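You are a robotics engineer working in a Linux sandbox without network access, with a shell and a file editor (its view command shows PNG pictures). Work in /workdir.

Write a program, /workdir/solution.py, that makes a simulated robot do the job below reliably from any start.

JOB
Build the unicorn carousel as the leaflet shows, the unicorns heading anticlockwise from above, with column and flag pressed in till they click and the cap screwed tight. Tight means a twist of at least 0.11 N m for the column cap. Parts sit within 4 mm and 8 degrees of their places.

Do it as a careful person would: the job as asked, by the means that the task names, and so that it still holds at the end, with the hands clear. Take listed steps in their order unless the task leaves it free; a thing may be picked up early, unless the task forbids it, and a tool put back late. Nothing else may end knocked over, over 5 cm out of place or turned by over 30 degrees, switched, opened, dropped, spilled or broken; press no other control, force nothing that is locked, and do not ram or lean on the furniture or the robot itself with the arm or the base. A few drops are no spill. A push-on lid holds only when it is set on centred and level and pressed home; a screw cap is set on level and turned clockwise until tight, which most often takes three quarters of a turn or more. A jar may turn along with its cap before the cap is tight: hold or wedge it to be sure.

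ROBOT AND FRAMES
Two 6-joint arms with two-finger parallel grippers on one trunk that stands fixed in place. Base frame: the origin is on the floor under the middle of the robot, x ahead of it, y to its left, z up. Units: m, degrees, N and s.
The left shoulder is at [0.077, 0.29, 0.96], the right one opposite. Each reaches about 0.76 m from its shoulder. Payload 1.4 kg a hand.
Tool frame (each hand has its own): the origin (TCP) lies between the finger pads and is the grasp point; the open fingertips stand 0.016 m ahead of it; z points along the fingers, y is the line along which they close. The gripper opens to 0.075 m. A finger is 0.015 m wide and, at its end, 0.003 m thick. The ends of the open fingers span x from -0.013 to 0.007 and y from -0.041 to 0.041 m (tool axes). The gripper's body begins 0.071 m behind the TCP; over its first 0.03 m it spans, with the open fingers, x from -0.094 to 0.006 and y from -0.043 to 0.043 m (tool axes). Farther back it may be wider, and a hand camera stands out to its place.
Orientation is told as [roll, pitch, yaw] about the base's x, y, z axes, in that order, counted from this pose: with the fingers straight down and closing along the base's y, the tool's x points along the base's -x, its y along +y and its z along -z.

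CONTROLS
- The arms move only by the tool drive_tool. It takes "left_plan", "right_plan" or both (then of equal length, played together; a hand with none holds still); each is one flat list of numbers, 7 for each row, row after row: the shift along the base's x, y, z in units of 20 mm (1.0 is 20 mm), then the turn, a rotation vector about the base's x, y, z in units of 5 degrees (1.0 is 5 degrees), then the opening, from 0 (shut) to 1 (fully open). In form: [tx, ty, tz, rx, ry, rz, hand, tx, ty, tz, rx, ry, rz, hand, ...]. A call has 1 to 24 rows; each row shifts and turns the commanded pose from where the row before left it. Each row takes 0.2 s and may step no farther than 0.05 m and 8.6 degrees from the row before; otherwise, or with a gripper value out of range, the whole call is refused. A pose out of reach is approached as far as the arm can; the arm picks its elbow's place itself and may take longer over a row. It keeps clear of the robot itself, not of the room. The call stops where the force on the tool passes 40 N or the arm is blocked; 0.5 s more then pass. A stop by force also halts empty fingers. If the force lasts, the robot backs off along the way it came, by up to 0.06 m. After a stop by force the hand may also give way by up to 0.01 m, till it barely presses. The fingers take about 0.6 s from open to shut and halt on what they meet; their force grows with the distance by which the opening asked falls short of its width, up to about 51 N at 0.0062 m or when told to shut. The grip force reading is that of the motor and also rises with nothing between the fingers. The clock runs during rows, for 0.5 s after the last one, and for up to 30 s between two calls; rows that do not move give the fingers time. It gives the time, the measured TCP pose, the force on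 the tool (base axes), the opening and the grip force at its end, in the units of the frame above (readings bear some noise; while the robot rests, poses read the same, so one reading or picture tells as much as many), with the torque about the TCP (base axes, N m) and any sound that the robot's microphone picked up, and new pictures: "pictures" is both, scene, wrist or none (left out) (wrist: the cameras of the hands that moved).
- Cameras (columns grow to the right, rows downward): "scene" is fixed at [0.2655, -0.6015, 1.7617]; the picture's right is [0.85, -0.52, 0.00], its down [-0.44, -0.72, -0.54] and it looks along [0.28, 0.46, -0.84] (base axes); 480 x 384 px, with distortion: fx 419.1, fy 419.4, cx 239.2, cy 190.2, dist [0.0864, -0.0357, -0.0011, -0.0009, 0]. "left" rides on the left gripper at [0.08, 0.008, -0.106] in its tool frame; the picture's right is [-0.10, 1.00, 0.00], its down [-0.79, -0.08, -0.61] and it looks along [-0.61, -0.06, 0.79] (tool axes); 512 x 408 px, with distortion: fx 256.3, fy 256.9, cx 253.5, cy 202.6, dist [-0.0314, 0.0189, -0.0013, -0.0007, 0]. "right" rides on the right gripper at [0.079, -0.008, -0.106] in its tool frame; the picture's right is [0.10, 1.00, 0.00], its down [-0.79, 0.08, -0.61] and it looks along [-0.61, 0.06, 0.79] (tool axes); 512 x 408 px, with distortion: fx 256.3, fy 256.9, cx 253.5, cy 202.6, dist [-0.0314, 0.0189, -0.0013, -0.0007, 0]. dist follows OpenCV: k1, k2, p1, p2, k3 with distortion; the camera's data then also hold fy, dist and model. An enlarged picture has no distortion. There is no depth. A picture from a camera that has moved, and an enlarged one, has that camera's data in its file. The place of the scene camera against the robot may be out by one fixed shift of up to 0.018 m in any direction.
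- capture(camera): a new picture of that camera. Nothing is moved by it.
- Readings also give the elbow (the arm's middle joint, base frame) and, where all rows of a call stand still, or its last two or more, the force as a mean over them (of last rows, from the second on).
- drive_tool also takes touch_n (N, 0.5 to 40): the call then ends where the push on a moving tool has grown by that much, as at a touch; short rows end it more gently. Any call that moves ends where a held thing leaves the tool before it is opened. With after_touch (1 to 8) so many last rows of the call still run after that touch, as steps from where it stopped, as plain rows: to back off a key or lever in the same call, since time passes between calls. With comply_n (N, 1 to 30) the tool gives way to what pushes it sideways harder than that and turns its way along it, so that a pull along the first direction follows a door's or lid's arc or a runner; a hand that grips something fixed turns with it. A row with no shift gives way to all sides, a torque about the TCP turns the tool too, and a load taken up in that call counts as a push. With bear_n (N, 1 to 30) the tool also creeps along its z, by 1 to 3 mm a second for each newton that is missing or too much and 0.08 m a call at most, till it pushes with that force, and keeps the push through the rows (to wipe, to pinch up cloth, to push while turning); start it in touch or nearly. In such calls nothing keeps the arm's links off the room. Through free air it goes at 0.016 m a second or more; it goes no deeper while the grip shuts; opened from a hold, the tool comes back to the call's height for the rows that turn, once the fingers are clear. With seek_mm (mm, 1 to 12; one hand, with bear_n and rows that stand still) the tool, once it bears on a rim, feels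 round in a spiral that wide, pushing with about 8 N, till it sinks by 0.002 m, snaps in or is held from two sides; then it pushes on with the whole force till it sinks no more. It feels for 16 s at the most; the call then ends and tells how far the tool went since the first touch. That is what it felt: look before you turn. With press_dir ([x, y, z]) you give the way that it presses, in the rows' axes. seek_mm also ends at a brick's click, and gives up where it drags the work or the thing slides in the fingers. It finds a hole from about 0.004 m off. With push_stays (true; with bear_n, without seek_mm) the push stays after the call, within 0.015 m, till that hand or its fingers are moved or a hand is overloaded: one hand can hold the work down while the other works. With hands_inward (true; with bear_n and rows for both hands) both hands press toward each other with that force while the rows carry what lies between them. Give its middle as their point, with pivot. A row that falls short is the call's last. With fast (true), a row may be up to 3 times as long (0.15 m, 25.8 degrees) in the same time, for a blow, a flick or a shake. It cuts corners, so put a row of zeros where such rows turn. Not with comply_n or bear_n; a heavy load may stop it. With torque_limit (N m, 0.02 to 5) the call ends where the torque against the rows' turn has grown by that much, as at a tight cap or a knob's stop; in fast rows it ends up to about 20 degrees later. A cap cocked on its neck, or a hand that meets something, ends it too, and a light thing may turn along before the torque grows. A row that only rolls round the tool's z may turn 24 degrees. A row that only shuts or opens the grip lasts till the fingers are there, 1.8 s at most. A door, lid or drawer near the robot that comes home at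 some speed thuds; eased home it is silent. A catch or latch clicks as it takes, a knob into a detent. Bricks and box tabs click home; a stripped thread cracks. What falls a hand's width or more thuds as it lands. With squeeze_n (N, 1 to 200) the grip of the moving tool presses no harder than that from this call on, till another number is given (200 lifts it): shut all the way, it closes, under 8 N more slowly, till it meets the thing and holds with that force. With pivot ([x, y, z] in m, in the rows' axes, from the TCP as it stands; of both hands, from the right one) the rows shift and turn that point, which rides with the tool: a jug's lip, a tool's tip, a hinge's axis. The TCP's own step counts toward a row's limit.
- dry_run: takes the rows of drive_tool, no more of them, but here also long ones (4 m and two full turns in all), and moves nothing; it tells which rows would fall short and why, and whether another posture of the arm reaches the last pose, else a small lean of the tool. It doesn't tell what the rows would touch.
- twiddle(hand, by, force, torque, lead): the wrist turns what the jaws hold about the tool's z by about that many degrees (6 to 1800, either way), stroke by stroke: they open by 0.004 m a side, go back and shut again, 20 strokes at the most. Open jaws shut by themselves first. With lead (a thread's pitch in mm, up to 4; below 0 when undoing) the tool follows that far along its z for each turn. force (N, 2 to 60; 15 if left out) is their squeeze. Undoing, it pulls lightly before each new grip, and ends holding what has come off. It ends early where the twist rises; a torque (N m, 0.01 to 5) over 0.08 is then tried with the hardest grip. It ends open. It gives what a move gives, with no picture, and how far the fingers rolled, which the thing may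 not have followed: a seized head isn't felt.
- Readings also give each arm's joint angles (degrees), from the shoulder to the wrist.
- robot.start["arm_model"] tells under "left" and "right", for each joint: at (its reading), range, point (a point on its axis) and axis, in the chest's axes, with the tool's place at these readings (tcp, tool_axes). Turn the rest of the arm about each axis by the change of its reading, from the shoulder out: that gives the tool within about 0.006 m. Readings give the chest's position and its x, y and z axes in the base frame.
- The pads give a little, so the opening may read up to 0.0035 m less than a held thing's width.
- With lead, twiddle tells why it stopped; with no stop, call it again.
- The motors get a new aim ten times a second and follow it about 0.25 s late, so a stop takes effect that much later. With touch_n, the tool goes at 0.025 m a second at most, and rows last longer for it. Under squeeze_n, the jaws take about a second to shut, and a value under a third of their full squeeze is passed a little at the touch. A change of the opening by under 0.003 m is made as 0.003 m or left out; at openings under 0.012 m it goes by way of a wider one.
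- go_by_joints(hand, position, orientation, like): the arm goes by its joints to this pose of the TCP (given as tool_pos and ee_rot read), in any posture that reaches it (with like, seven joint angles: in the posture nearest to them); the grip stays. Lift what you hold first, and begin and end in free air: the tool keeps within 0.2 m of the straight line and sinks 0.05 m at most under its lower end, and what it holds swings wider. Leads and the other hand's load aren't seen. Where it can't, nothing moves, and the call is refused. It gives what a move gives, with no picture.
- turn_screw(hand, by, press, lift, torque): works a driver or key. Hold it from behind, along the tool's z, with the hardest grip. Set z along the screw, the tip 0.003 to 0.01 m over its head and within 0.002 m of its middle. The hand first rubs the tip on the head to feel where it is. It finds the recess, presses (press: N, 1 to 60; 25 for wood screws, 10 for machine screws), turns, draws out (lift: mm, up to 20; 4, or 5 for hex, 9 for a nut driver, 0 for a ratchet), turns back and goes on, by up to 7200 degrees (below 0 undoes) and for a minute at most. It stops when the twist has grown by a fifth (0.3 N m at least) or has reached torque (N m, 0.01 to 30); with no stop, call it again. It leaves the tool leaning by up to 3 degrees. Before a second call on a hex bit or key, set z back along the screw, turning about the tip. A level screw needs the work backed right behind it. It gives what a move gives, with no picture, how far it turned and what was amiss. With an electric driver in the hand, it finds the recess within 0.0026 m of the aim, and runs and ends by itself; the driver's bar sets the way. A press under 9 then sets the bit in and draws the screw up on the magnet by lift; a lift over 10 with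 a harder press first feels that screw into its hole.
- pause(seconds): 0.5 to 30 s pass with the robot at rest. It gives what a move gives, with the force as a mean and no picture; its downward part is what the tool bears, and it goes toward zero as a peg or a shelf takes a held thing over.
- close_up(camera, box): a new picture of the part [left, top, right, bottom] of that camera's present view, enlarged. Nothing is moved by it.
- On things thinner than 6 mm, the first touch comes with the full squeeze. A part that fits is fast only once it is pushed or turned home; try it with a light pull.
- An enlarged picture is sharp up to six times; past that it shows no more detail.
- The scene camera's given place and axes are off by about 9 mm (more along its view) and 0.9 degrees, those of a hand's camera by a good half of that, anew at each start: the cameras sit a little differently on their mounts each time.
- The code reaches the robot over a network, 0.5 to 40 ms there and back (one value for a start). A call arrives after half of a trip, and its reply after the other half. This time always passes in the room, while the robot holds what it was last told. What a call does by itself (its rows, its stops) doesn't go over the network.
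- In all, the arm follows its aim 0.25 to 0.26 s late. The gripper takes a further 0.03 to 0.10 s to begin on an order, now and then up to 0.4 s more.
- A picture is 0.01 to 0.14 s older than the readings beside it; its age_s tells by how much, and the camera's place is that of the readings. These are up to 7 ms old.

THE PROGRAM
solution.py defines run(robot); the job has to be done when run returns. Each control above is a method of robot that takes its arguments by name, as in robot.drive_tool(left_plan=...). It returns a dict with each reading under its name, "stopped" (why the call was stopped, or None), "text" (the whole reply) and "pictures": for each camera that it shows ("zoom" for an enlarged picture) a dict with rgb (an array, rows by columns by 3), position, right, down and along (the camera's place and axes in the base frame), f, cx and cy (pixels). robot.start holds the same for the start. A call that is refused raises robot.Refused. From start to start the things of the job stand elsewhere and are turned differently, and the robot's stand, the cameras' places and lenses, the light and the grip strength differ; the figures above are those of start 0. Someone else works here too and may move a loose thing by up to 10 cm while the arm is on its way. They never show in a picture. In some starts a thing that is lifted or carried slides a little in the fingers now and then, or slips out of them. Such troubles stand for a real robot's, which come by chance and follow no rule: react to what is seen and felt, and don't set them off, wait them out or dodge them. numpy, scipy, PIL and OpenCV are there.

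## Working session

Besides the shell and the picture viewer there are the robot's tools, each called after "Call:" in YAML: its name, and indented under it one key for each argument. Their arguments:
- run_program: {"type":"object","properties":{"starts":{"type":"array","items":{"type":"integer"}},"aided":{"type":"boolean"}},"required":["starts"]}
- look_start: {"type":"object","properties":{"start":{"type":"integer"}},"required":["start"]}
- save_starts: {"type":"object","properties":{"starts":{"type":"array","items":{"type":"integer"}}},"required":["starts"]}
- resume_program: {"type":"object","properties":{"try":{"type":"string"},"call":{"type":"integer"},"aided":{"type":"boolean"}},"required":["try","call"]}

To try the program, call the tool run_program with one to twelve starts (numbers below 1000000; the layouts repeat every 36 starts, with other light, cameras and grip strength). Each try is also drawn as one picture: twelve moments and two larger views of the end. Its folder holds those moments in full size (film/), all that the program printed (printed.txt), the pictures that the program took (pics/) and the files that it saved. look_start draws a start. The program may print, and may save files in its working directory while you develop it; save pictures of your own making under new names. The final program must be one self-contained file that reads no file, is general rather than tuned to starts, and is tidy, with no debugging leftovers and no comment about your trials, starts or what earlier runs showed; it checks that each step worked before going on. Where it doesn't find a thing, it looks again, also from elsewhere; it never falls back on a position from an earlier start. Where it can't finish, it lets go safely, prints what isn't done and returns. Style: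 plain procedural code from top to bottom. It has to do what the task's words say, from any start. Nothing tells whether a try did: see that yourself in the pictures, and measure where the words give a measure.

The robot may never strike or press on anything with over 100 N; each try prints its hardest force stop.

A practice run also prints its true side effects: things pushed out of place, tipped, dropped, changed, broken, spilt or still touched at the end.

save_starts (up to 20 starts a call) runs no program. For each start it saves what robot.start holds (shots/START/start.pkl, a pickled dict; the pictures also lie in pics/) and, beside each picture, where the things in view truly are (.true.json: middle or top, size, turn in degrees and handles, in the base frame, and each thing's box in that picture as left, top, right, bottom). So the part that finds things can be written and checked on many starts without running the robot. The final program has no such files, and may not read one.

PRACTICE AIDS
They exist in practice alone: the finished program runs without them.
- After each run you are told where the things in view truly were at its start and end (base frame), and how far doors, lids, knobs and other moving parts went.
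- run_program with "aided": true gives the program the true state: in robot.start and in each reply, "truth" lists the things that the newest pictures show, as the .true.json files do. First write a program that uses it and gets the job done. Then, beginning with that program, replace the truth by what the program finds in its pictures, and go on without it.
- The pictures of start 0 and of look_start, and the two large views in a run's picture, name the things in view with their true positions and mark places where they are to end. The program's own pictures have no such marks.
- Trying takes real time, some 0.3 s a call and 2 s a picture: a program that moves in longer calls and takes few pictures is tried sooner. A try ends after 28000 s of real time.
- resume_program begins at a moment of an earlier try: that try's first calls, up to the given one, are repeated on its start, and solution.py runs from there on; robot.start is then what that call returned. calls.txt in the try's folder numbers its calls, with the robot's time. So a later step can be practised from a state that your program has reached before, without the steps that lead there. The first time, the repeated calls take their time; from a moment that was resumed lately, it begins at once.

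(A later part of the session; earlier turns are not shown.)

```bash
cd /workdir; cat src/90_steps.py src/99_run.py dev/debug.py
```

```text
# ------------------------------------------------------------------------------------ the steps

def job_for(kind, carrier, hole=(0, 0), yaw=0.0):
    return {"kind": kind, "carrier": carrier,
            "seat": shift(*np.r_[hole, FITS[kind].seated] * MM) @ turn(Z, yaw)}


def offer(kind):
    """A loose part of this kind and, for each arm, grasps of it with their costs.

    Grasps that it takes a stopover to get are among them, at a price.
    """
    loose = [thing for thing in things_of(kind) if not thing["placed"]]
    thing = min(loose, key=lambda thing: thing.get("failures", 0) + norm(middle_of(thing) - middle_of(carousel()[0])))
    holds, costs = [rows[:400] for rows in fitting_grasps(kind)]
    takes = [ways_to_take(arm, thing) for arm in WORLD["arms"]]
    return thing, [(arm, np.r_[own, holds], np.r_[own_costs, costs + 6])
                   for arm, (own, _, own_costs) in zip(WORLD["arms"], takes)]


def choose(jobs):
    """The job that is best done next, the part for it and the spin that the deck is to get first."""
    if "pole" not in (jobs[0]["kind"], jobs[0]["carrier"]["kind"]):
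        return jobs[0], things_of(jobs[0]["kind"])[0], 0
    offers = {kind: offer(kind) for kind in sorted({job["kind"] for job in jobs})}
    best = (np.inf, 0, jobs[0])
    for spin in sorted(np.arange(-170, 181, 17.0) * DEG, key=abs):
        price = 1.5 * (spin != 0) + abs(spin) / (150 * DEG)
        if price + 1 > best[0]:
            break
        spin_model(spin)
        for job in jobs:
            thing, ways = offers[job["kind"]]
            for arm, holds, costs in ways:
                for *_, cost in ways_to_put(arm, job["kind"], holds, costs, goal_for(job), all_but(thing), 1):
                    best = min(best, (cost + price, spin, job), key=lambda option: option[0])
        spin_model(-spin)
    say("choose", best[2]["kind"], f"{best[0]:.1f}", dg(best[1]))  #D
    return best[2], offers[best[2]["kind"]][0], best[1]


def put(job, thing):
    """Take a part, unless a hand has it already, set it on its carrier and let it go."""
    arm = holder_of(thing) or fetch(thing, goal_for(job))["arm"]
    thing["on its way"] = True
    bring(arm, job)
    say(arm["side"], dg(posture(arm)))  #D
    has_poles = any(pole["placed"] for pole in things_of("pole"))
    look(arm, mouth_of(thing), thing, (3, 3), 21 if has_poles else 45)
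    if job["kind"] == "canopy":
        aim(arm, job)
    else:
        engage(arm, job)
        (thread if job["carrier"]["kind"] == "pole" else seat)(arm, job)
    let_go(arm, thing)
    return arm


def holder_of(thing):
    return next((arm for arm in WORLD["arms"] if arm["held"] is thing), None)


def find_on_carrier(job, thing, pictures):
    """Look for a part that was let go at its seat, then higher up; tells whether it is there."""
    way, scores = FITS[job["kind"]], []
    poses = [target_for(job, thing, height) for height in np.arange(way.seated, way.clear + 2, 2)]
    for thing["pose"] in poses:
        scores.append(colour_share(pictures, thing))
    for thing["pose"] in (poses[0], poses[np.argmax(scores)], poses[-1]):
        study(pictures, thing, (2, 4), 9)
        share, colours = share_of([thing]), colour_share(pictures, thing)
        say("ON", f"share {share:.2f} colours {colours:.2f} of {max(scores):.2f}", md(difference(thing["pose"], poses[0])))  #D
        if share > 0.4 and colours > max(0.2, 0.6 * max(scores)) and share + colours > 0.85:
            thing["sure"] = True
            return True
    return False


def is_home(job, thing):
    """Whether a part that was found on its carrier sits as it should."""
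    offset = offset_of(job, thing, FITS[job["kind"]].seated)
    spin = difference(thing["pose"], target_for(job, thing, FITS[job["kind"]].seated))[5]
    return (norm(offset[:2]) < 3.5 and abs(offset[2]) < 2.8 and abs(spin) < 5.5 * DEG
            and (job["kind"] not in ("column", "flag") or WORLD["clicked"]))


def correct(job, thing):
    """Grip a part that is stuck on its carrier, or sits askew, and help it home."""
    way, height = FITS[job["kind"]], height_of(job, thing)
    plan = plan_transfer(thing, {"poses": target_for(job, thing, min(height, way.released))[None],
                                 "costs": np.zeros(1), "rise": 0.01})
    if plan is None:
        raise Trouble(f"the {job['kind']} is stuck out of reach")
    arm = grip(thing, plan)
    watch(arm, thing, mouth_of(thing), [])
    if height > way.meets - 2:
        glide(arm, shift(z=5 * MM) @ tool_now(arm))
        look(arm, mouth_of(thing), thing, (3, 3))
        (aim if job["kind"] == "canopy" else engage)(arm, job)
    if way.forces:
        seat(arm, job)
    elif job["kind"] != "canopy" or height < way.meets - 2:
        lower(arm, job, max(way.seated + 1, min(height - 10, way.released)))
    let_go(arm, thing)
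    return arm


def view_carousel(thing=None):
    """Pictures from two sides of the carousel, which may have been moved, taken by a free hand."""
    base, centre = carousel()[0], carry(carousel()[0]["pose"], 0.08 * UP)
    arm = min(WORLD["arms"], key=lambda arm: bool(arm["held"]) + norm(arm["stand"][:3, 3] - centre))
    park(other(arm))
    points = carry(thing["pose"], thing["shape"]["corners"][::3]) if thing else centre + circle(0.06, 0, 8)
    postures = viewpoints(arm, centre, 0.13, (0.3, 0.48), (20, 50))
    pictures = [snap(arm, centre, 0.15) for _ in tour(arm, postures, points, all_but(thing), 2, 0.42)]
    try:
        study(pictures, None, None, 45)
    except Trouble:
        mark = [one for one in carousel() if one["kind"] in ("base", "deck", "canopy")][-1]
        moves = shift(*lattice(*[np.arange(-0.12, 0.121, 0.004)] * 2).T)
        for one in carousel():
            one["sure"] = False
        scores = support(pictures, evidence(pictures, mark), mark["shape"], moves @ mark["pose"])
        for one in carousel():
            one["sure"] = True
        base["home"] = moves[scores.sum(1).argmax()] @ base["home"]
        say("carousel moved", mm(moves[scores.sum(1).argmax()][:3, 3]))  #D
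        study(pictures, None, None, 45)
    return pictures


def free_hands(job=None):
    """After a mishap, draw both hands back. A part that is still held well is lifted clear."""
    for arm in sorted(WORLD["arms"], key=lambda arm: -tool_now(arm)[2, 3]):
        thing = arm["held"]
        if thing and holds_well(arm) and job:
            near_by = norm(offset_of(job, thing, FITS[job["kind"]].seated)[:2]) < 25
            rise = (FITS[job["kind"]].clear + 14 - height_of(job, thing)) * MM if near_by else 0
            glide(arm, shift(z=max(rise, 0.01)) @ tool_now(arm))
        elif thing:
            let_go(arm, thing)
        elif room(arm, posture(arm)[None])[0] < 0.02:
            set_jaws(arm, max(arm["opening"], arm["width"] + 0.012))
            draw_back(arm, WORLD["things"])


def lay_aside(arm):
    """Set the held part down in a free place, if there is one that this grip allows."""
    thing = arm["held"]
    places = free_places(thing)
    goal = {"poses": places, "costs": np.zeros(len(places)), "rise": LIFT}
    for _, i, _ in ways_to_put(arm, thing["kind"], inv(arm["grip"])[None], np.zeros(1), goal, all_but(thing), 1):
        park(other(arm))
        set_down(arm, places[i])
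        thing["on its way"] = False


def recover(job, thing, regrip):
    """Find out where things are after a mishap; tells whether the part is on its carrier."""
    free_hands(job)
    if holder_of(thing) and regrip:
        lay_aside(holder_of(thing))
    if thing.get("on its way") and not holder_of(thing):
        last = thing["pose"]
        thing.update(pose=target_for(job, thing, FITS[job["kind"]].seated), sure=False)
        if find_on_carrier(job, thing, view_carousel(thing)):
            return True
        thing["pose"] = shift(z=TABLE + 0.02 - carry(last, thing["shape"]["middle"])[2]) @ last
    else:
        view_carousel()
    if not holder_of(thing):
        thing["on its way"] = False
        locate(thing)
    return False


def install(jobs):
    """Put on a part for each of these jobs and check it; after a mishap, try again."""
    while jobs:
        job, thing, spin = choose(jobs)
        way = FITS[job["kind"]]
        say("PUT", job["kind"], f"real {_tm.time() - _DBG['t0']:.0f}")  #D
        on_carrier, mishap, WORLD["clicked"] = False, None, False
        for attempt in range(9):
            try:
                if mishap:
                    on_carrier, mishap = recover(job, thing, attempt % 3 != 1), None
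                    if on_carrier and is_home(job, thing):
                        break
                    spin = 0 if on_carrier or holder_of(thing) else choose([job])[2]
                if spin:
                    spin_deck(spin)
                arm = (correct if on_carrier else put)(job, thing)
                thing["pose"] = target_for(job, thing, way.seated)
                pictures = [snap(one, *scene_for(thing, middle_of(thing))) for one in (arm, other(arm))]
                if find_on_carrier(job, thing, pictures) and is_home(job, thing):
                    break
                raise Trouble(f"the {job['kind']} is not in its place")
            except Trouble as trouble:
                mishap = trouble
                say("MISHAP", trouble)  #D
        else:
            raise mishap
        attach(thing, job)
        jobs = [one for one in jobs if one is not job]
        if _DBG.get("save"): save_world(f"w{len(WORLD['built']):02d}")  #D


def make_room():
    """Move the parts that could not be taken beside the finished carousel farther off."""
    base = carousel()[0]["pose"]
    for thing in things_of("short straw", "long straw", "canopy", "cap", "crown", "flag"):
        finished = new_thing("carousel", base)
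        cost = min(ways_to_take(arm, thing)[2].min(initial=np.inf) for arm in WORLD["arms"])
        WORLD["things"] = all_but(finished)
        say("room", thing["kind"], f"{cost:.1f}")  #D
        if cost > 4.5 and norm(middle_of(thing) - base[:3, 3]) < 0.25:
            places = free_places(thing)
            places = places[norm(places[:, :2, 3] - base[:2, 3], axis=1) > 0.24]
            try:
                plan = fetch(thing, {"poses": places, "costs": np.zeros(len(places)), "rise": LIFT})
                set_down(plan["arm"], plan["target"])
            except Trouble as trouble:
                say("MISHAP", trouble)  #D
                free_hands()
            locate(thing)


def tighten():
    for attempt in range(4):
        try:
            if attempt:
                free_hands()
                view_carousel()
            return screw_cap()
        except Trouble as trouble:
            mishap = trouble
            say("MISHAP", trouble)  #D
    raise mishap


def stand_poles():
    deck = things_of("deck")[0]
    install([job_for("pole", deck, hole, 90 * DEG * (k + 1)) for k, hole in enumerate(HOLES)])


def thread_on_poles(*kinds):
    """One part on each pole, the kinds by turns, so that like ones stand opposite."""
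    poles = sorted(things_of("pole"), key=lambda pole: bearing(pole["seat"][:3, 3]))
    install([job_for(kinds[k % 2], pole) for k, pole in enumerate(poles)])


def put_on(kind, carrier):
    install([job_for(kind, things_of(carrier)[0])])
STEPS = [("finding the parts", take_stock),
         ("making room", make_room),
         ("the bearing disc", put_on, "disc", "base"),
         ("the deck", put_on, "deck", "base"),
         ("the column", put_on, "column", "deck"),
         ("the poles", stand_poles),
         ("the straws", thread_on_poles, "short straw", "long straw"),
         ("the unicorns", thread_on_poles, "purple unicorn", "white unicorn"),
         ("the canopy", put_on, "canopy", "column"),
         ("the cap", put_on, "cap", "column"),
         ("screwing the cap tight", tighten),
         ("the crown", put_on, "crown", "column"),
         ("the flag", put_on, "flag", "cap")]


def leave():
    """Lay down what is still held and draw the arms back."""
    for arm in WORLD["arms"]:
        try:
            if arm["held"] and holds_well(arm):
                lay_aside(arm)
            free_hands()
            park(arm)
        except Trouble as trouble:
            print(f"The {arm['side']} arm stays where it is: {trouble}.")


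def run(robot):
    WORLD.update(robot=robot, arms=[new_arm("left", 1, robot.start), new_arm("right", -1, robot.start)])
    take_readings(robot.start)
    first = resumed(robot)  #D
    for number, (_, step, *arguments) in enumerate(STEPS):
        if number < first: continue  #D
        try:
            step(*arguments)
            if _DBG.get("save"): save_world(f"s{number + 1:02d}")  #D
        except (Trouble, robot.Refused) as trouble:
            print(f"Stopped, because {trouble}. Not done:", ", ".join(name for name, *_ in STEPS[number:]))
            break
    else:
        print("The carousel is built.")
    leave()
    if _DBG.get("save"): save_world("end")  #D
import pickle as _pk, time as _tm, os as _os
np.set_printoptions(precision=2,suppress=True,linewidth=170)
_DBG={'calls':0,'pics':[],'t0':_tm.time()}
def say(*a):
    with open('log.txt','a') as f: print(f"[{_DBG['calls']}|{WORLD.get('reply',{}).get('clock',0):.0f}]",*a,file=f)
def trace(arm,plan,reply):
    _DBG['calls']+=1
    if [l for l in reply['text'].splitlines() if not l.startswith(('left_','right_','chest','clock','stops so')) and 'allow a turn' not in l]: say('EVENT',arm['side'],[l for l in reply['text'].splitlines() if not l.startswith(('left_','right_','chest','clock','stops so')) and 'allow a turn' not in l])
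def mm(v): return np.round(np.asarray(v)*1e3,1)
def dg(v): return np.round(np.asarray(v)/DEG,2)
def md(v): return f'{mm(v[:3])}{dg(v[3:])}'
def keep(name,obj): _pk.dump(obj,open(name+'.pkl','wb'))
def load(path): return _pk.load(open(path,'rb'))
def slim(p): return {**{k:p[k] for k in ('rgb','f','centre','hands')},'pose':p['pose'].copy(),'side':p['arm']['side'] if 'arm' in p else p['side'],'n':p.get('n',-1),'scale':p.get('scale',p['f']/.4)}
def fat(p):
    p=dict(p);p['smooth']=cv2.GaussianBlur(p['rgb'].astype(np.float32),(0,0),.8);p['pose']=p['pose'].copy();p.setdefault('scale',p['f']/.4)
    for a in WORLD['arms']:
        if a['side']==p['side']: p['arm']=a
    return p
def snapped(p,told):
    _DBG['calls']+=1;p['n']=_DBG['calls'];a=p['arm']
    p['drift']=difference(standing(told['position'],told['along'],told['right']),tool_pose(a['stand'],a['read'])@a['given mount'])
    if _DBG.get('keep'): _DBG['pics'].append(dict(slim(p),tag=_DBG.get('tag')))
def overlay(p,things,z=1.5,text=''):
    im=cv2.resize(p['rgb'],None,fx=z,fy=z,interpolation=cv2.INTER_CUBIC)
    for k,t in enumerate(things):
        for x in drawn(p,t)[1]: cv2.circle(im,tuple(np.round(((x+.5)*z-.5)*16).astype(int).tolist()),13,[(255,255,0),(0,255,0),(0,255,255),(255,0,0)][k%4],-1,cv2.LINE_AA,4)
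    im=np.ascontiguousarray(im[::-1,::-1]);cv2.putText(im,text,(4,16),0,.5,(255,255,0),1,cv2.LINE_AA)
    return im
def fitted(pictures,ts,cues):
    _DBG['cues']=cues
    if _DBG.get('draw'):
        _os.makedirs('fit',exist_ok=True)
        for i,p in enumerate(pictures):
            cv2.imwrite(f"fit/{p.get('n',0):04d}.jpg",overlay(p,ts,1,f"{p.get('n')} "+' '.join(f"{t['kind'][:3]}{t['match'][i]*100:.0f}" for t in ts))[:,:,::-1])
def grid(ims,cols=3,scale=1,out='/tmp/a.png'):
    ims=[cv2.resize(np.ascontiguousarray(i),None,fx=scale,fy=scale,interpolation=cv2.INTER_CUBIC if scale>1 else cv2.INTER_AREA) for i in ims]
    h=max(i.shape[0] for i in ims);w=max(i.shape[1] for i in ims);M=np.zeros(((len(ims)+cols-1)//cols*h,cols*w,3),np.uint8)
    for k,i in enumerate(ims): M[k//cols*h:k//cols*h+i.shape[0],k%cols*w:k%cols*w+i.shape[1]]=i
    cv2.imwrite(out,M[:,:,::-1])
def begin(robot):
    WORLD['robot']=robot;WORLD['arms']=[new_arm('left',1,robot.start),new_arm('right',-1,robot.start)];take_readings(robot.start)
def save_world(name):
    shapes=bare();keep(name,dict(arms=WORLD['arms'],things=WORLD['things'],extra={k:v for k,v in WORLD.items() if k not in ('robot','arms','things','reply','tiles','calibration')}));say('saved',name)
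    for t,s in zip(WORLD['things'],shapes): t['shape']=s
def load_world(path,robot=None):
    D=load(path);WORLD.update(D['extra']);WORLD['arms']=D['arms'];WORLD['things']=D['things']
    if things_of('room'):
        things_of('room')[0]['kind']='stand';new_thing('walls',shift(*things_of('base')[0]['pose'][:2,3],TABLE))
    for t in D['things']: t['shape']=SHAPES[t['kind']];t.setdefault('lean',np.eye(4));t.setdefault('squash',np.eye(4))
    things_of('base')[0].setdefault('home',shift(*things_of('base')[0]['pose'][:2,3],TABLE))
    if robot: WORLD['robot']=robot;take_readings(robot.start)
    return D
def bare():
    shapes=[t.pop('shape') for t in WORLD['things']]
    return shapes
def looked(pictures,arm,thing,spread,span):
    if not _DBG.get('looks'): return
    _os.makedirs('looks',exist_ok=True);shapes=bare()
    P=[dict(slim(p),rgb=cv2.imencode('.jpg',p['rgb'],[cv2.IMWRITE_JPEG_QUALITY,97])[1]) for p in pictures]
    keep(f"looks/{_DBG['calls']:04d}",dict(arms=WORLD['arms'],things=WORLD['things'],extra=dict(built=WORLD.get('built',[])),args=(P,arm,thing,spread,span)))
    for t,s in zip(WORLD['things'],shapes): t['shape']=s
def load_look(path):
    P,arm,thing,spread,span=load_world(path)['args']
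    return [fat(dict(p,rgb=cv2.imdecode(p['rgb'],1))) for p in P],arm,thing,spread,span
def tell(tag,arm=None,names=('roof flag','column cap','striped column','carousel deck','carousel base')):
    T=WORLD['robot'].capture(camera='scene');_DBG['calls']+=1;L=T.get('truth')
    if L is None: return
    L=L['things'] if isinstance(L,dict) else L
    d={t['name']:t for t in L}
    say(tag,*[f"{n[-4:]} {np.round(np.array(d[n]['centre'])*1000).astype(int)} {d[n]['yaw']} t{d[n].get('tilt')}" for n in names if n in d])
def resumed(robot):
    if 'from' not in _DBG: return 0
    load_world('/workdir/runs/'+_DBG['from'][0]+'.pkl',robot);_DBG.get('fix',lambda:0)()
    return _DBG['from'][1]
_DBG['save']=1
```

```bash
cd /workdir; cat src/70_search.py src/65_views.py
```

```text
# ------------------------------------------------------------------------------- finding things

# Ranges of hue and saturation and the least brightness, with the table's grey as 1.
COLOURS = {"purple": (250, 295, 0.33, 1, 0.45), "teal": (140, 185, 0.18, 1, 0.6),
           "blue": (200, 235, 0.4, 1, 0.4), "red": (345, 9, 0.35, 1, 0.5),
           "orange": (9, 29, 0.64, 1, 0.5), "gold": (30, 55, 0.64, 1, 0.4),
           "wood": (22, 50, 0.3, 0.68, 0.7), "pink": (310, 350, 0.25, 0.8, 0.6),
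           "white": (0, 359.99, 0, 0.27, 1.25)}


def coloured(picture, colour, lenience=0.0):
    if "hsv" not in picture:
        picture["hsv"] = cv2.split(cv2.cvtColor(picture["smooth"] / picture["arm"]["grey"],
                                                cv2.COLOR_RGB2HSV))
    hue, saturation, value = picture["hsv"]
    first, last, dull, vivid, dark = COLOURS[colour]
    return (((hue - first) % 360 <= (last - first) % 360) & (saturation >= dull - lenience)
            & (saturation <= vivid) & (value > dark - 2.5 * lenience))


def uncovered(picture, things, boards):
    """A mask of the picture that is 0 where the hands or these things are."""
    mask = np.ones(picture["rgb"].shape[:2], np.uint8)
    hands = moved_balls(inv(picture["pose"]), picture["hands"])
    for (x, y, z, radius) in hands[hands[:, 2] > 0.02]:
        spot = np.array([x, y]) / z * picture["f"] + picture["centre"]
        cv2.circle(mask, np.int32(spot).tolist(), int(1.1 * radius / z * picture["f"]), 0, -1)
    for thing in things:
        for solid in thing["shape"]["solids"][thing["kind"].endswith("board") and not boards:]:
            points = carry(thing["pose"], corners_of(solid))
            if carry(inv(picture["pose"]), points)[:, 2].max() > 0.02:
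                hull = cv2.convexHull(np.int32(pixels(picture, points).clip(-9000, 9000)))
                cv2.fillConvexPoly(mask, hull, 0)
    return cv2.erode(mask, np.ones((5, 5)))


def evidence(pictures, thing, decoys=()):
    """For each picture and colour of the thing: 1 where it shows, -1 where not, 0 if in doubt."""
    known = [one for one in all_but(thing) if one["sure"]] + list(decoys)
    maps = []
    for picture in pictures:
        free = uncovered(picture, known, thing["kind"] == "board")
        blur = max(1, MM * picture["scale"])
        maps.append([])
        for colour, _ in thing["shape"]["paint"]:
            value = np.maximum(2.0 * coloured(picture, colour), coloured(picture, "white")) - 1
            value = cv2.dilate(np.float32(value), np.ones((2 * round(blur) + 1,) * 2)) * free
            maps[-1].append(np.pad(cv2.GaussianBlur(value, (0, 0), 1.3 * blur), 1))
    return maps


def support(pictures, maps, shape, poses):
    """For each pose and picture, how well the colours agree, from -1 to 1."""
    def values(picture, image, points):
        return sample(image, pixels(picture, carry(poses, points)) + 1)

    scores = []
    for picture, images in zip(pictures, maps):
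        means = [values(picture, image, points).mean(1)
                 for image, (_, points) in zip(images, shape["paint"])]
        scores.append(0.5 * means[0] + 0.5 * np.mean(means, axis=0))
        if "surround" in shape:
            scores[-1] -= values(picture, images[0], shape["surround"] * MM).clip(0).mean(1)
    return np.array(scores).T


def resting(shape, rest, rows):
    """Poses on the table. Rows are x, y, lift, yaw and two tilts."""
    x, y, lift, yaw, roll, pitch = rows.T
    poses = (shift(x, y) @ turn(X, roll) @ turn(Y, pitch) @ turn(Z, yaw) @ turn(X, rest * DEG)
             @ shift(*-shape["paint"][0][1].mean(0)))
    poses[:, 2, 3] += TABLE + abs(lift) - carry(poses, shape["corners"])[..., 2].min(1)
    return poses


def search(thing, pictures, maps):
    """The poses, one for each way of lying, that fit the colours best; the best comes first."""
    shape, found = thing["shape"], []
    height = TABLE + min(shape["middle"][2], 0.02)
    seeds = np.vstack([on_level(picture, np.argwhere(images[0] > 0.2)[:, ::-1] - 1, height)
                       for picture, images in zip(pictures, maps)])
    seeds = seeds[(abs(seeds[:, :2] - [0.55, 0]) < [0.42, 0.7]).all(1)]
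    if not len(seeds):
        return []
    _, first = np.unique(np.round(seeds / (shape["radius"] / 8)), axis=0, return_index=True)
    free = np.array([1, 1, 0, 1, 0, 0] if shape.get("level") else [1] * 6)
    spread = np.r_[[0.3 * shape["radius"]] * 2, 4 * MM, 0.7, [min(0.12, 0.004 / shape["radius"])] * 2]
    for rest in shape["rests"]:
        rows = RANDOM.normal(0, spread * [1, 1, 1, 10, 0.5, 0.5], (3000, 6)) * free
        rows[:, :2] += seeds[RANDOM.choice(first, 3000), :2]
        for step in 0.72 ** np.arange(9):
            poses = resting(shape, rest, rows)
            scores = support(pictures, maps, shape, poses).clip(-0.4).sum(1)
            scores -= 0.05 * norm(rows[:, [2, 4, 5]] / [0.01, 0.2, 0.2], axis=1) ** 2
            best = np.argsort(-scores)[:int(60 * step) + 5]
            steps = RANDOM.normal(0, step * spread, (400, 6)) * RANDOM.integers(0, 2, (400, 6))
            rows = np.r_[rows[best], rows[RANDOM.choice(best, 400)] + steps * free]
        found.append((scores[best[0]], poses[best[0]]))
    thing["scores"] = sorted([score for score, _ in found])[::-1]  #D
    return [pose for _, pose in sorted(found, key=lambda pair: -pair[0])]


def variants(thing, pose):
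    """The pose turned in the ways that the thing's colours cannot tell apart."""
    centre = shift(*carry(pose, thing["shape"]["paint"][0][1].mean(0)))
    return [centre @ turn(Z, yaw * DEG) @ inv(centre) @ pose
            for yaw in thing["shape"].get("yaws", [0])]


def refine(thing, pictures, guesses, doubt=4 * MM, spread=(15, 10)):
    """Fit the outline from each guess and keep the best; gives the share of it that fits."""
    if thing["shape"].get("level"):
        spread = (20, 20, 1), (0.3, 0.3, 10)
    cameras, best = [picture["pose"] for picture in pictures], (-1, thing["pose"])
    for guess in guesses:
        thing["pose"] = guess
        fit(pictures, [([thing], doubt)],
            [near(thing, *spread)] + [near(picture, 0.8, 0.15) for picture in pictures])
        best = max(best, (share_of([thing]), thing["pose"]), key=lambda pair: pair[0])
        for picture, camera in zip(pictures, cameras):
            picture["pose"] = camera
    thing["pose"] = best[1]
    return best[0]


def ground_under(points):
    """The height of the table, the board or the carousel's top below each point."""
    heights = np.full(np.shape(points)[:-1], TABLE)
    for board in things_of("pole board", "unicorn board"):
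        heights[(abs(carry(inv(board["pose"]), points)[..., :2]) < [0.139, 0.134]).all(-1)] += BOARD * MM
    for thing in things_of("base") + [deck for deck in things_of("deck") if deck["placed"]]:
        solid = thing["shape"]["solids"][0]
        over = norm((points - thing["pose"][:3, 3])[..., :2], axis=-1) < solid[6]
        heights[over] = thing["pose"][2, 3] + 2 * solid[5]
    return heights


def lay_down(thing, pictures):
    """Move a loose thing along the line of sight till it rests on the table or on a board."""
    corners = carry(thing["pose"], thing["shape"]["corners"])
    gap = (corners[:, 2] - ground_under(corners)).min()
    flat = abs(wrapped(lean(thing["pose"]), 90 * DEG)) < 3 * DEG or thing["kind"] == "flag"
    if -5 * MM < gap < (4 * MM if flat else 0):
        sight = sum(unit(picture["pose"][:3, 3] - middle_of(thing)) for picture in pictures)
        step = sight / max(sight[2], 0.5 * norm(sight))
        thing["pose"] = shift(-gap * step[0], -gap * step[1], -gap) @ thing["pose"]
    say("gap", mm(gap))  #D


def colour_share(pictures, thing):
    """Of a thing's coloured points that nothing else hides, the share that shows its colour."""
    others, hits = [one for one in all_but(thing) if one["sure"]], [0]
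    for picture, (colour, local) in itertools.product(pictures, thing["shape"]["paint"]):
        points, eye = carry(thing["pose"], local), picture["pose"][:3, 3]
        seen = ~hidden_by_balls(picture["hands"], points, eye) & ~hidden_by_things(others, points, eye)
        shown = sample(np.float32(coloured(picture, colour, 0.1)), pixels(picture, points)[None])
        hits.extend(shown[0, seen])
    return np.mean(hits)


def recognise(thing, pictures):
    """Find a thing's exact pose in close pictures; tells whether it is there."""
    maps, before = evidence(pictures, thing), thing["pose"]
    share = refine(thing, pictures, [before]) if thing["sure"] else 0
    for _ in range(2):
        if share < 0.72:
            guesses = [variant for pose in search(thing, pictures, maps)
                       for variant in variants(thing, pose)]
            share = refine(thing, pictures, guesses + [thing["pose"]])
    colours = support(pictures, maps, thing["shape"], thing["pose"][None]).mean()
    say("recognise", thing["kind"], f"share {share:.2f} colours {colours:.2f}", mm(middle_of(thing)), f"lean {lean(thing['pose']) / DEG:.1f} moved {norm(difference(thing['pose'], before)[:3]) / MM:.1f}")  #D
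    thing["sure"] = share > 0.5 and colours > 0.1
    if thing["sure"]:
        lay_down(thing, pictures)
    else:
        thing["pose"] = before
    return thing["sure"]


def nearer_arm(point):
    return min(WORLD["arms"], key=lambda arm: norm(arm["stand"][:3, 3] - point))


def inspect(thing, arm=None, margin=0.015):
    """Look at a thing from two sides; tells whether it is there."""
    centre, radius = middle_of(thing), thing["shape"]["radius"]
    arm = arm or nearer_arm(centre)
    park(other(arm))
    _DBG["tag"] = (thing["kind"], _DBG["calls"], thing["pose"].copy())  #D
    corners = thing["shape"]["corners"]
    points = centre + 0.8 * (carry(thing["pose"], RANDOM.choice(corners, 24)) - centre)
    postures = viewpoints(arm, centre, radius + margin, (0.17 + radius, 0.36 + radius), (25, 85))
    pictures = [snap(arm, centre, radius + margin)
                for _ in tour(arm, postures, points, all_but(thing), 2, 0.3 + radius)]
    return recognise(thing, pictures)


def survey(arms, xs, ys, count):
    """Pictures of a part of the table; each arm takes those of its own side."""
    pictures = []
    _DBG["tag"] = None  #D
    for arm in arms:
        park(other(arm))
        points = lattice(xs, ys, [TABLE + 0.01])
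        points = points[(points[:, 1] * arm["sign"] > -0.1) | (len(arms) == 1)]
        postures = viewpoints(arm, points, 0.1, (0.3, 0.5), (35, 90))
        pictures += [snap(arm) for _ in tour(arm, postures, points, WORLD["things"], count, 0.42)]
    return pictures


def survey_table():
    return survey(WORLD["arms"], np.arange(0.2, 0.86, 0.06), np.arange(-0.66, 0.67, 0.06), 7)


def spot(thing, pictures):
    """Look closely at the likeliest places of a thing in these pictures, till it is found."""
    decoys = []
    for _ in range(3):
        for pose in search(thing, pictures, evidence(pictures, thing, decoys))[:1]:
            thing.update(pose=pose, sure=False)
            if inspect(thing):
                return True
            decoys.append(dict(thing))
    return False


def locate(thing, arm=None):
    """Make sure of where a loose thing is: where it was, else near by, else anywhere."""
    if inspect(thing, arm):
        return
    centre, offsets = middle_of(thing), np.arange(-0.15, 0.16, 0.05)
    if not (spot(thing, survey([nearer_arm(centre)], centre[0] + offsets, centre[1] + offsets, 3))
            or spot(thing, survey_table())):
        raise Trouble(f"the {thing['kind']} is not to be found")


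def best_pictures(pictures, thing, count=5):
    return sorted(pictures, key=lambda picture: -len(drawn(picture, thing)[0]))[:count]


def find_large(kind, pictures):
    """Something large enough to be fitted in the survey's own pictures."""
    thing = new_thing(kind, np.eye(4))
    maps = evidence(pictures, thing)
    for needed in (0.7, 0.65, 0.6, 0.55, 0.5):
        for pose in search(thing, pictures, maps):
            thing["pose"] = pose
            share = refine(thing, best_pictures(pictures, thing), variants(thing, pose), 0.012)
            say(kind, f"{share:.2f}", mm(middle_of(thing)))  #D
            if share > needed:
                thing["sure"] = True
                return
    raise Trouble(f"the {kind} is not to be found")


def find_small(kind, pictures):
    thing = new_thing(kind, np.eye(4))
    for _ in range(2):
        if spot(thing, pictures):
            return
        pictures += survey_table()
    raise Trouble(f"the {kind} is not to be found")


def stock_boards(pictures):
    """Tell the two boards apart and put in the poles and unicorns that stand on them."""
    shape = SHAPES["unicorn board"]
    maps = evidence(pictures, {"kind": "unicorn board", "shape": shape})
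    stable = max(things_of("board"), key=lambda board: support(
        pictures, maps, shape, board["pose"] @ turn(Z, np.arange(4) * 90 * DEG)).sum(1).max())
    for board in things_of("board"):
        board["kind"] = "unicorn board" if board is stable else "pole board"
        board["shape"] = SHAPES[board["kind"]]
        options = board["pose"] @ turn(Z, np.arange(4) * 90 * DEG)
        if board is stable:
            options = [options[support(pictures, maps, shape, options).sum(1).argmax()]]
        share = refine(board, best_pictures(pictures, board), options, 0.006)
        say(board["kind"], f"{share:.2f}", dg(bearing(board["pose"][:3, 0])))  #D
    rack, stable = things_of("pole board")[0]["pose"], things_of("unicorn board")[0]["pose"]
    poses = np.array([stable @ shift(x * MM, y * MM, BOARD * MM) @ turn(Z, np.pi)
                      for x, y in UNICORN_PEGS])
    probe = {"kind": "purple unicorn", "shape": SHAPES["purple unicorn"]}
    purple = support(pictures, evidence(pictures, probe), probe["shape"], poses).sum(1)
    say("purple", purple)  #D
    for pose, score in zip(poses, purple):
        kind = "purple unicorn" if score > np.median(purple) else "white unicorn"
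        new_thing(kind, pose)["sure"] = True
    for x, y in RACK_HOLES:
        new_thing("pole", rack @ shift(x * MM, y * MM, BOARD * MM))["sure"] = True


def find_base():
    """Find the base by its colour and calibrate the arms on it."""
    for arm in WORLD["arms"]:
        park(arm)
    base = new_thing("base", np.eye(4))
    points = lattice(np.arange(0.3, 0.7, 0.06), np.arange(-0.18, 0.2, 0.06), [TABLE])
    for arm in WORLD["arms"] * 2:
        park(other(arm))
        postures = viewpoints(arm, points.mean(0), 0.13, (0.36, 0.5), (50, 90))
        pictures = [snap(arm) for _ in tour(arm, postures, points, WORLD["things"], 2, 0.42)]
        for pose in search(base, pictures, evidence(pictures, base)):
            base["pose"] = pose
            things_of("walls")[0]["pose"] = shift(*pose[:2, 3], TABLE)
            if calibrate(base):
                base.update(sure=True, home=base["pose"])
                return
    raise Trouble("the base is not to be found")


def take_stock():
    """Find everything on the table, keeping high above it until it is known."""
    new_thing("stand", np.eye(4))
    new_thing("walls", shift(0.45, 0.1, TABLE))
    unknown = new_thing("unknown", np.eye(4))
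    find_base()
    pictures = survey_table()
    WORLD["tiles"] = pictures  #D
    find_large("leaflet", pictures)
    for kind in ("deck", "canopy", "column"):
        find_small(kind, pictures)
    find_large("board", pictures)
    find_large("board", pictures)
    stock_boards(pictures)
    for kind in ["disc", "cap", "crown", "flag"] + ["long straw", "short straw"] * 2:
        find_small(kind, pictures)
    WORLD["things"] = all_but(unknown)
# ---------------------------------------------------------------------------------------- views

def viewpoints(arm, aims, radius, distances, elevations, obstacles=None, count=5000):
    """Random clear postures from which the hand's camera sees a ball round one of the aims."""
    lens = arm["lens"]
    spots = RANDOM.uniform(0, arm["size"], (1000, 2))
    sights = unit(np.insert((spots - [lens["cx"], lens["cy"]]) / lens["f"], 2, 1, axis=1))
    ranges = RANDOM.uniform(*distances, 1000)
    hand = moved_balls(inv(arm["mount"]), hand_balls(arm["width"])[:IN_VIEW])
    spare = np.arccos(sights @ unit(hand[:, :3]).T) - hand[:, 3] / norm(hand[:, :3], axis=1)
    rim = np.minimum(spots, arm["size"] - spots).min(1) / lens["f"] * sights[:, 2] ** 2
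    spare = np.minimum(spare.min(1), rim) * ranges * (sights[:, 2] > 0.8)
    chosen = RANDOM.choice(np.flatnonzero(spare > min(radius, np.quantile(spare, 0.98))), count)
    centres = RANDOM.choice(np.reshape(aims, (-1, 3)), count)
    heading = bearing(centres - arm["root"][:3, 3]) + RANDOM.uniform(-110, 110, count) * DEG
    cameras = (hand_pose(heading, RANDOM.uniform(-35, 100, count) * DEG)
               @ turn(Z, RANDOM.uniform(-60, 60, count) * DEG) @ arm["mount"])
    along = np.einsum("nij,nj->ni", cameras[:, :3, :3], sights[chosen])
    cameras[:, :3, 3] = centres - along * ranges[chosen, None]
    joints = solve_joints(arm["root"], cameras @ inv(arm["mount"]))
    elevation = np.arcsin(-along[:, 2]) / DEG
    good = (leeway(joints) > 3 * DEG) & (elevation > elevations[0]) & (elevation < elevations[1])
    joints = joints[good][:250]
    return joints[room(arm, joints, obstacles) > 0.025]


def sightlines(arm, postures, points, things):
    """For each posture and point: whether the camera sees it, and the way from it to the camera."""
    cameras, lens = tool_pose(arm["root"], postures) @ arm["mount"], arm["lens"]
    local, eyes = carry(inv(cameras), points), cameras[:, :3, 3]
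    spots = local[..., :2] / np.maximum(local[..., 2:], MM) * lens["f"] + [lens["cx"], lens["cy"]]
    seen = ((spots > 8) & (spots < arm["size"] - 8)).all(-1)
    own = moved_balls(inv(arm["mount"]), hand_balls(arm["width"])[:IN_VIEW])
    beside = arm_balls(other(arm), posture(other(arm)), other(arm)["width"])
    for row, eye, ahead in zip(seen, eyes, local):
        row[row] = ~(hidden_by_balls(own, ahead[row], np.zeros(3))
                     | hidden_by_balls(beside, points[row], eye))
    solid = [thing for thing in things if thing["kind"] != "unknown"]
    return seen & ~hidden_by_solids(solid, points, eyes), eyes[:, None] - points


def tour(arm, postures, points, things, count, near_enough):
    """Visit postures that between them show the points well and from different sides."""
    seen, ways = sightlines(arm, postures, points, things)
    wanted = seen / np.maximum(norm(ways, axis=-1), near_enough) ** 3 * (0.3 + unit(ways)[..., 2])
    for _ in range(count):
        gain = wanted.sum(1) / (wanted.sum(1).max(initial=0) + 1e-9)
        i = go_to_one(arm, postures, 0.05 * effort(arm, postures) - gain)
        yield
        apart = norm(unit(ways) - unit(ways[i]), axis=-1)
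        wanted = wanted * np.where(seen[i], 0.55 * np.minimum(apart, 0.9), 1)


def go_to_one(arm, postures, costs):
    """Travel to the cheapest of some postures that there is a way to."""
    for i in np.argsort(costs)[:4]:
        path = find_way(arm, postures[i])
        if path:
            follow(arm, path)
            return i
    raise Trouble(f"no posture for the {arm['side']} arm to go to")


def effort(arm, postures):
    return norm((postures - posture(arm)) * [1, 1, 1, 0.5, 0.5, 0.3], axis=-1)


def park(arm):
    """Draw the arm back to its own side."""
    rest = np.array([15 * arm["sign"], -15, 90, 75, 0, 0]) * DEG
    if effort(arm, rest) > 5 * DEG:
        travel(arm, rest)


# ---------------------------------------------------------------------------------- calibration

CALIBRATION_SPREAD = np.r_[[6 * MM] * 3, [DEG] * 3, [3 * MM] * 3, [0.5 * DEG] * 3,
                           0, [1.5 * DEG] * 5, [0.3] * 12]


def set_calibration(arm, values):
    values = values * CALIBRATION_SPREAD
    arm.update(root=arm["stand"] @ twist(values[:6]), mount=arm["given mount"] @ twist(values[6:12]),
               offset=values[12:18], sag=SAG * (1 + values[18:24]), play=PLAY * (1 + values[24:]))


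def solve_calibration(base, views):
    """Fit both arms' errors and the base's place to the views; gives each view's misfit."""
    count = len(CALIBRATION_SPREAD)

    def misfits(values):
        base["pose"] = shift(*values[-2:] * 0.01, TABLE)
        errors = []
        for arm, own, part in zip(WORLD["arms"], views, values[:-2].reshape(2, count)):
            set_calibration(arm, part)
            if own:
                read, torques, slack, seen, weights, _ = map(np.array, zip(*own))
                joints = read + arm["offset"] + arm["sag"] * torques - arm["play"] * slack
                error = difference(tool_pose(arm["root"], joints) @ arm["mount"] @ seen, base["pose"])
                errors.append(np.einsum("nij,nj->ni", weights, error))
        return np.concatenate(errors)

    first = np.r_[np.zeros(2 * count), base["pose"][:2, 3] / 0.01]
    result = least_squares(lambda values: np.r_[misfits(values).ravel(), values[:-2]], first,
                           method="lm", xtol=1e-4, ftol=1e-4)
    WORLD["calibration"] = result.x  #D
    return norm(misfits(result.x), axis=1)


def view_base(arm, base, doubt):
    """One sighting of the base for the calibration, or None."""
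    picture = snap(arm, middle_of(base), 0.07 + doubt)
    trial = {**base, "original": base}
    for attempt in range(20):
        jitter = RANDOM.normal(0, min(attempt, 1), 6) * np.repeat([0.4 * doubt, 2.5 * DEG], 3)
        trial["pose"] = nudged(base["pose"], jitter * [1, 1, 1, 1, 1, 0])
        information = fit([picture], [([trial], doubt + 0.01)], [near(trial, 40, 10, base["pose"])])
        if trial["match"][0] > 0.7 and trial["points"][0] > 120:
            spread = inv(information) / 4 + np.diag(np.r_[[0.25 * MM] * 3, [0.06 * DEG] * 2, 1] ** 2)
            return (arm["read"], weight_torques(arm["read"]), arm["slack"],
                    inv(picture["pose"]) @ trial["pose"], np.linalg.cholesky(inv(spread)).T,
                    table_grey(picture, trial))
    return None


def table_grey(picture, base):
    """The colour of the bare table round the base."""
    points, eye = carry(base["pose"], circle(80, 0, 60) * MM), picture["pose"][:3, 3]
    points = points[~hidden_by_things([base], points, eye)]
    return np.median(sample(picture["smooth"], pixels(picture, points)[None])[0], axis=0)


def calibrate(base):
    """Look at the base from many postures and learn how the arms and cameras truly stand."""
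    views = [[], []]
    for arm, own in zip(WORLD["arms"], views):
        park(other(arm))
        been, missed = [posture(arm)], 0
        while len(own) < 9:
            postures = viewpoints(arm, middle_of(base), 0.07 if own else 0.085, (0.22, 0.45),
                                  (35 if own else 55, 85))
            apart = norm((postures[:, None] - np.array(been)) * [2, 1, 1, 1, 1, 0.6], axis=2).min(1)
            go_to_one(arm, postures, -apart if own else effort(arm, postures))
            been.append(posture(arm))
            view = view_base(arm, base, 0.04 if len(own) < 2 else 0.015)
            missed += view is None
            if missed > 2 + len(own):
                return False
            if view:
                own.append(view)
                misfits = solve_calibration(base, views)
        arm["grey"] = np.median([view[-1] for view in own], axis=0)
        say("cal", arm["side"], missed, misfits.round(1), arm["grey"])  #D
    return misfits.max() < 10
```

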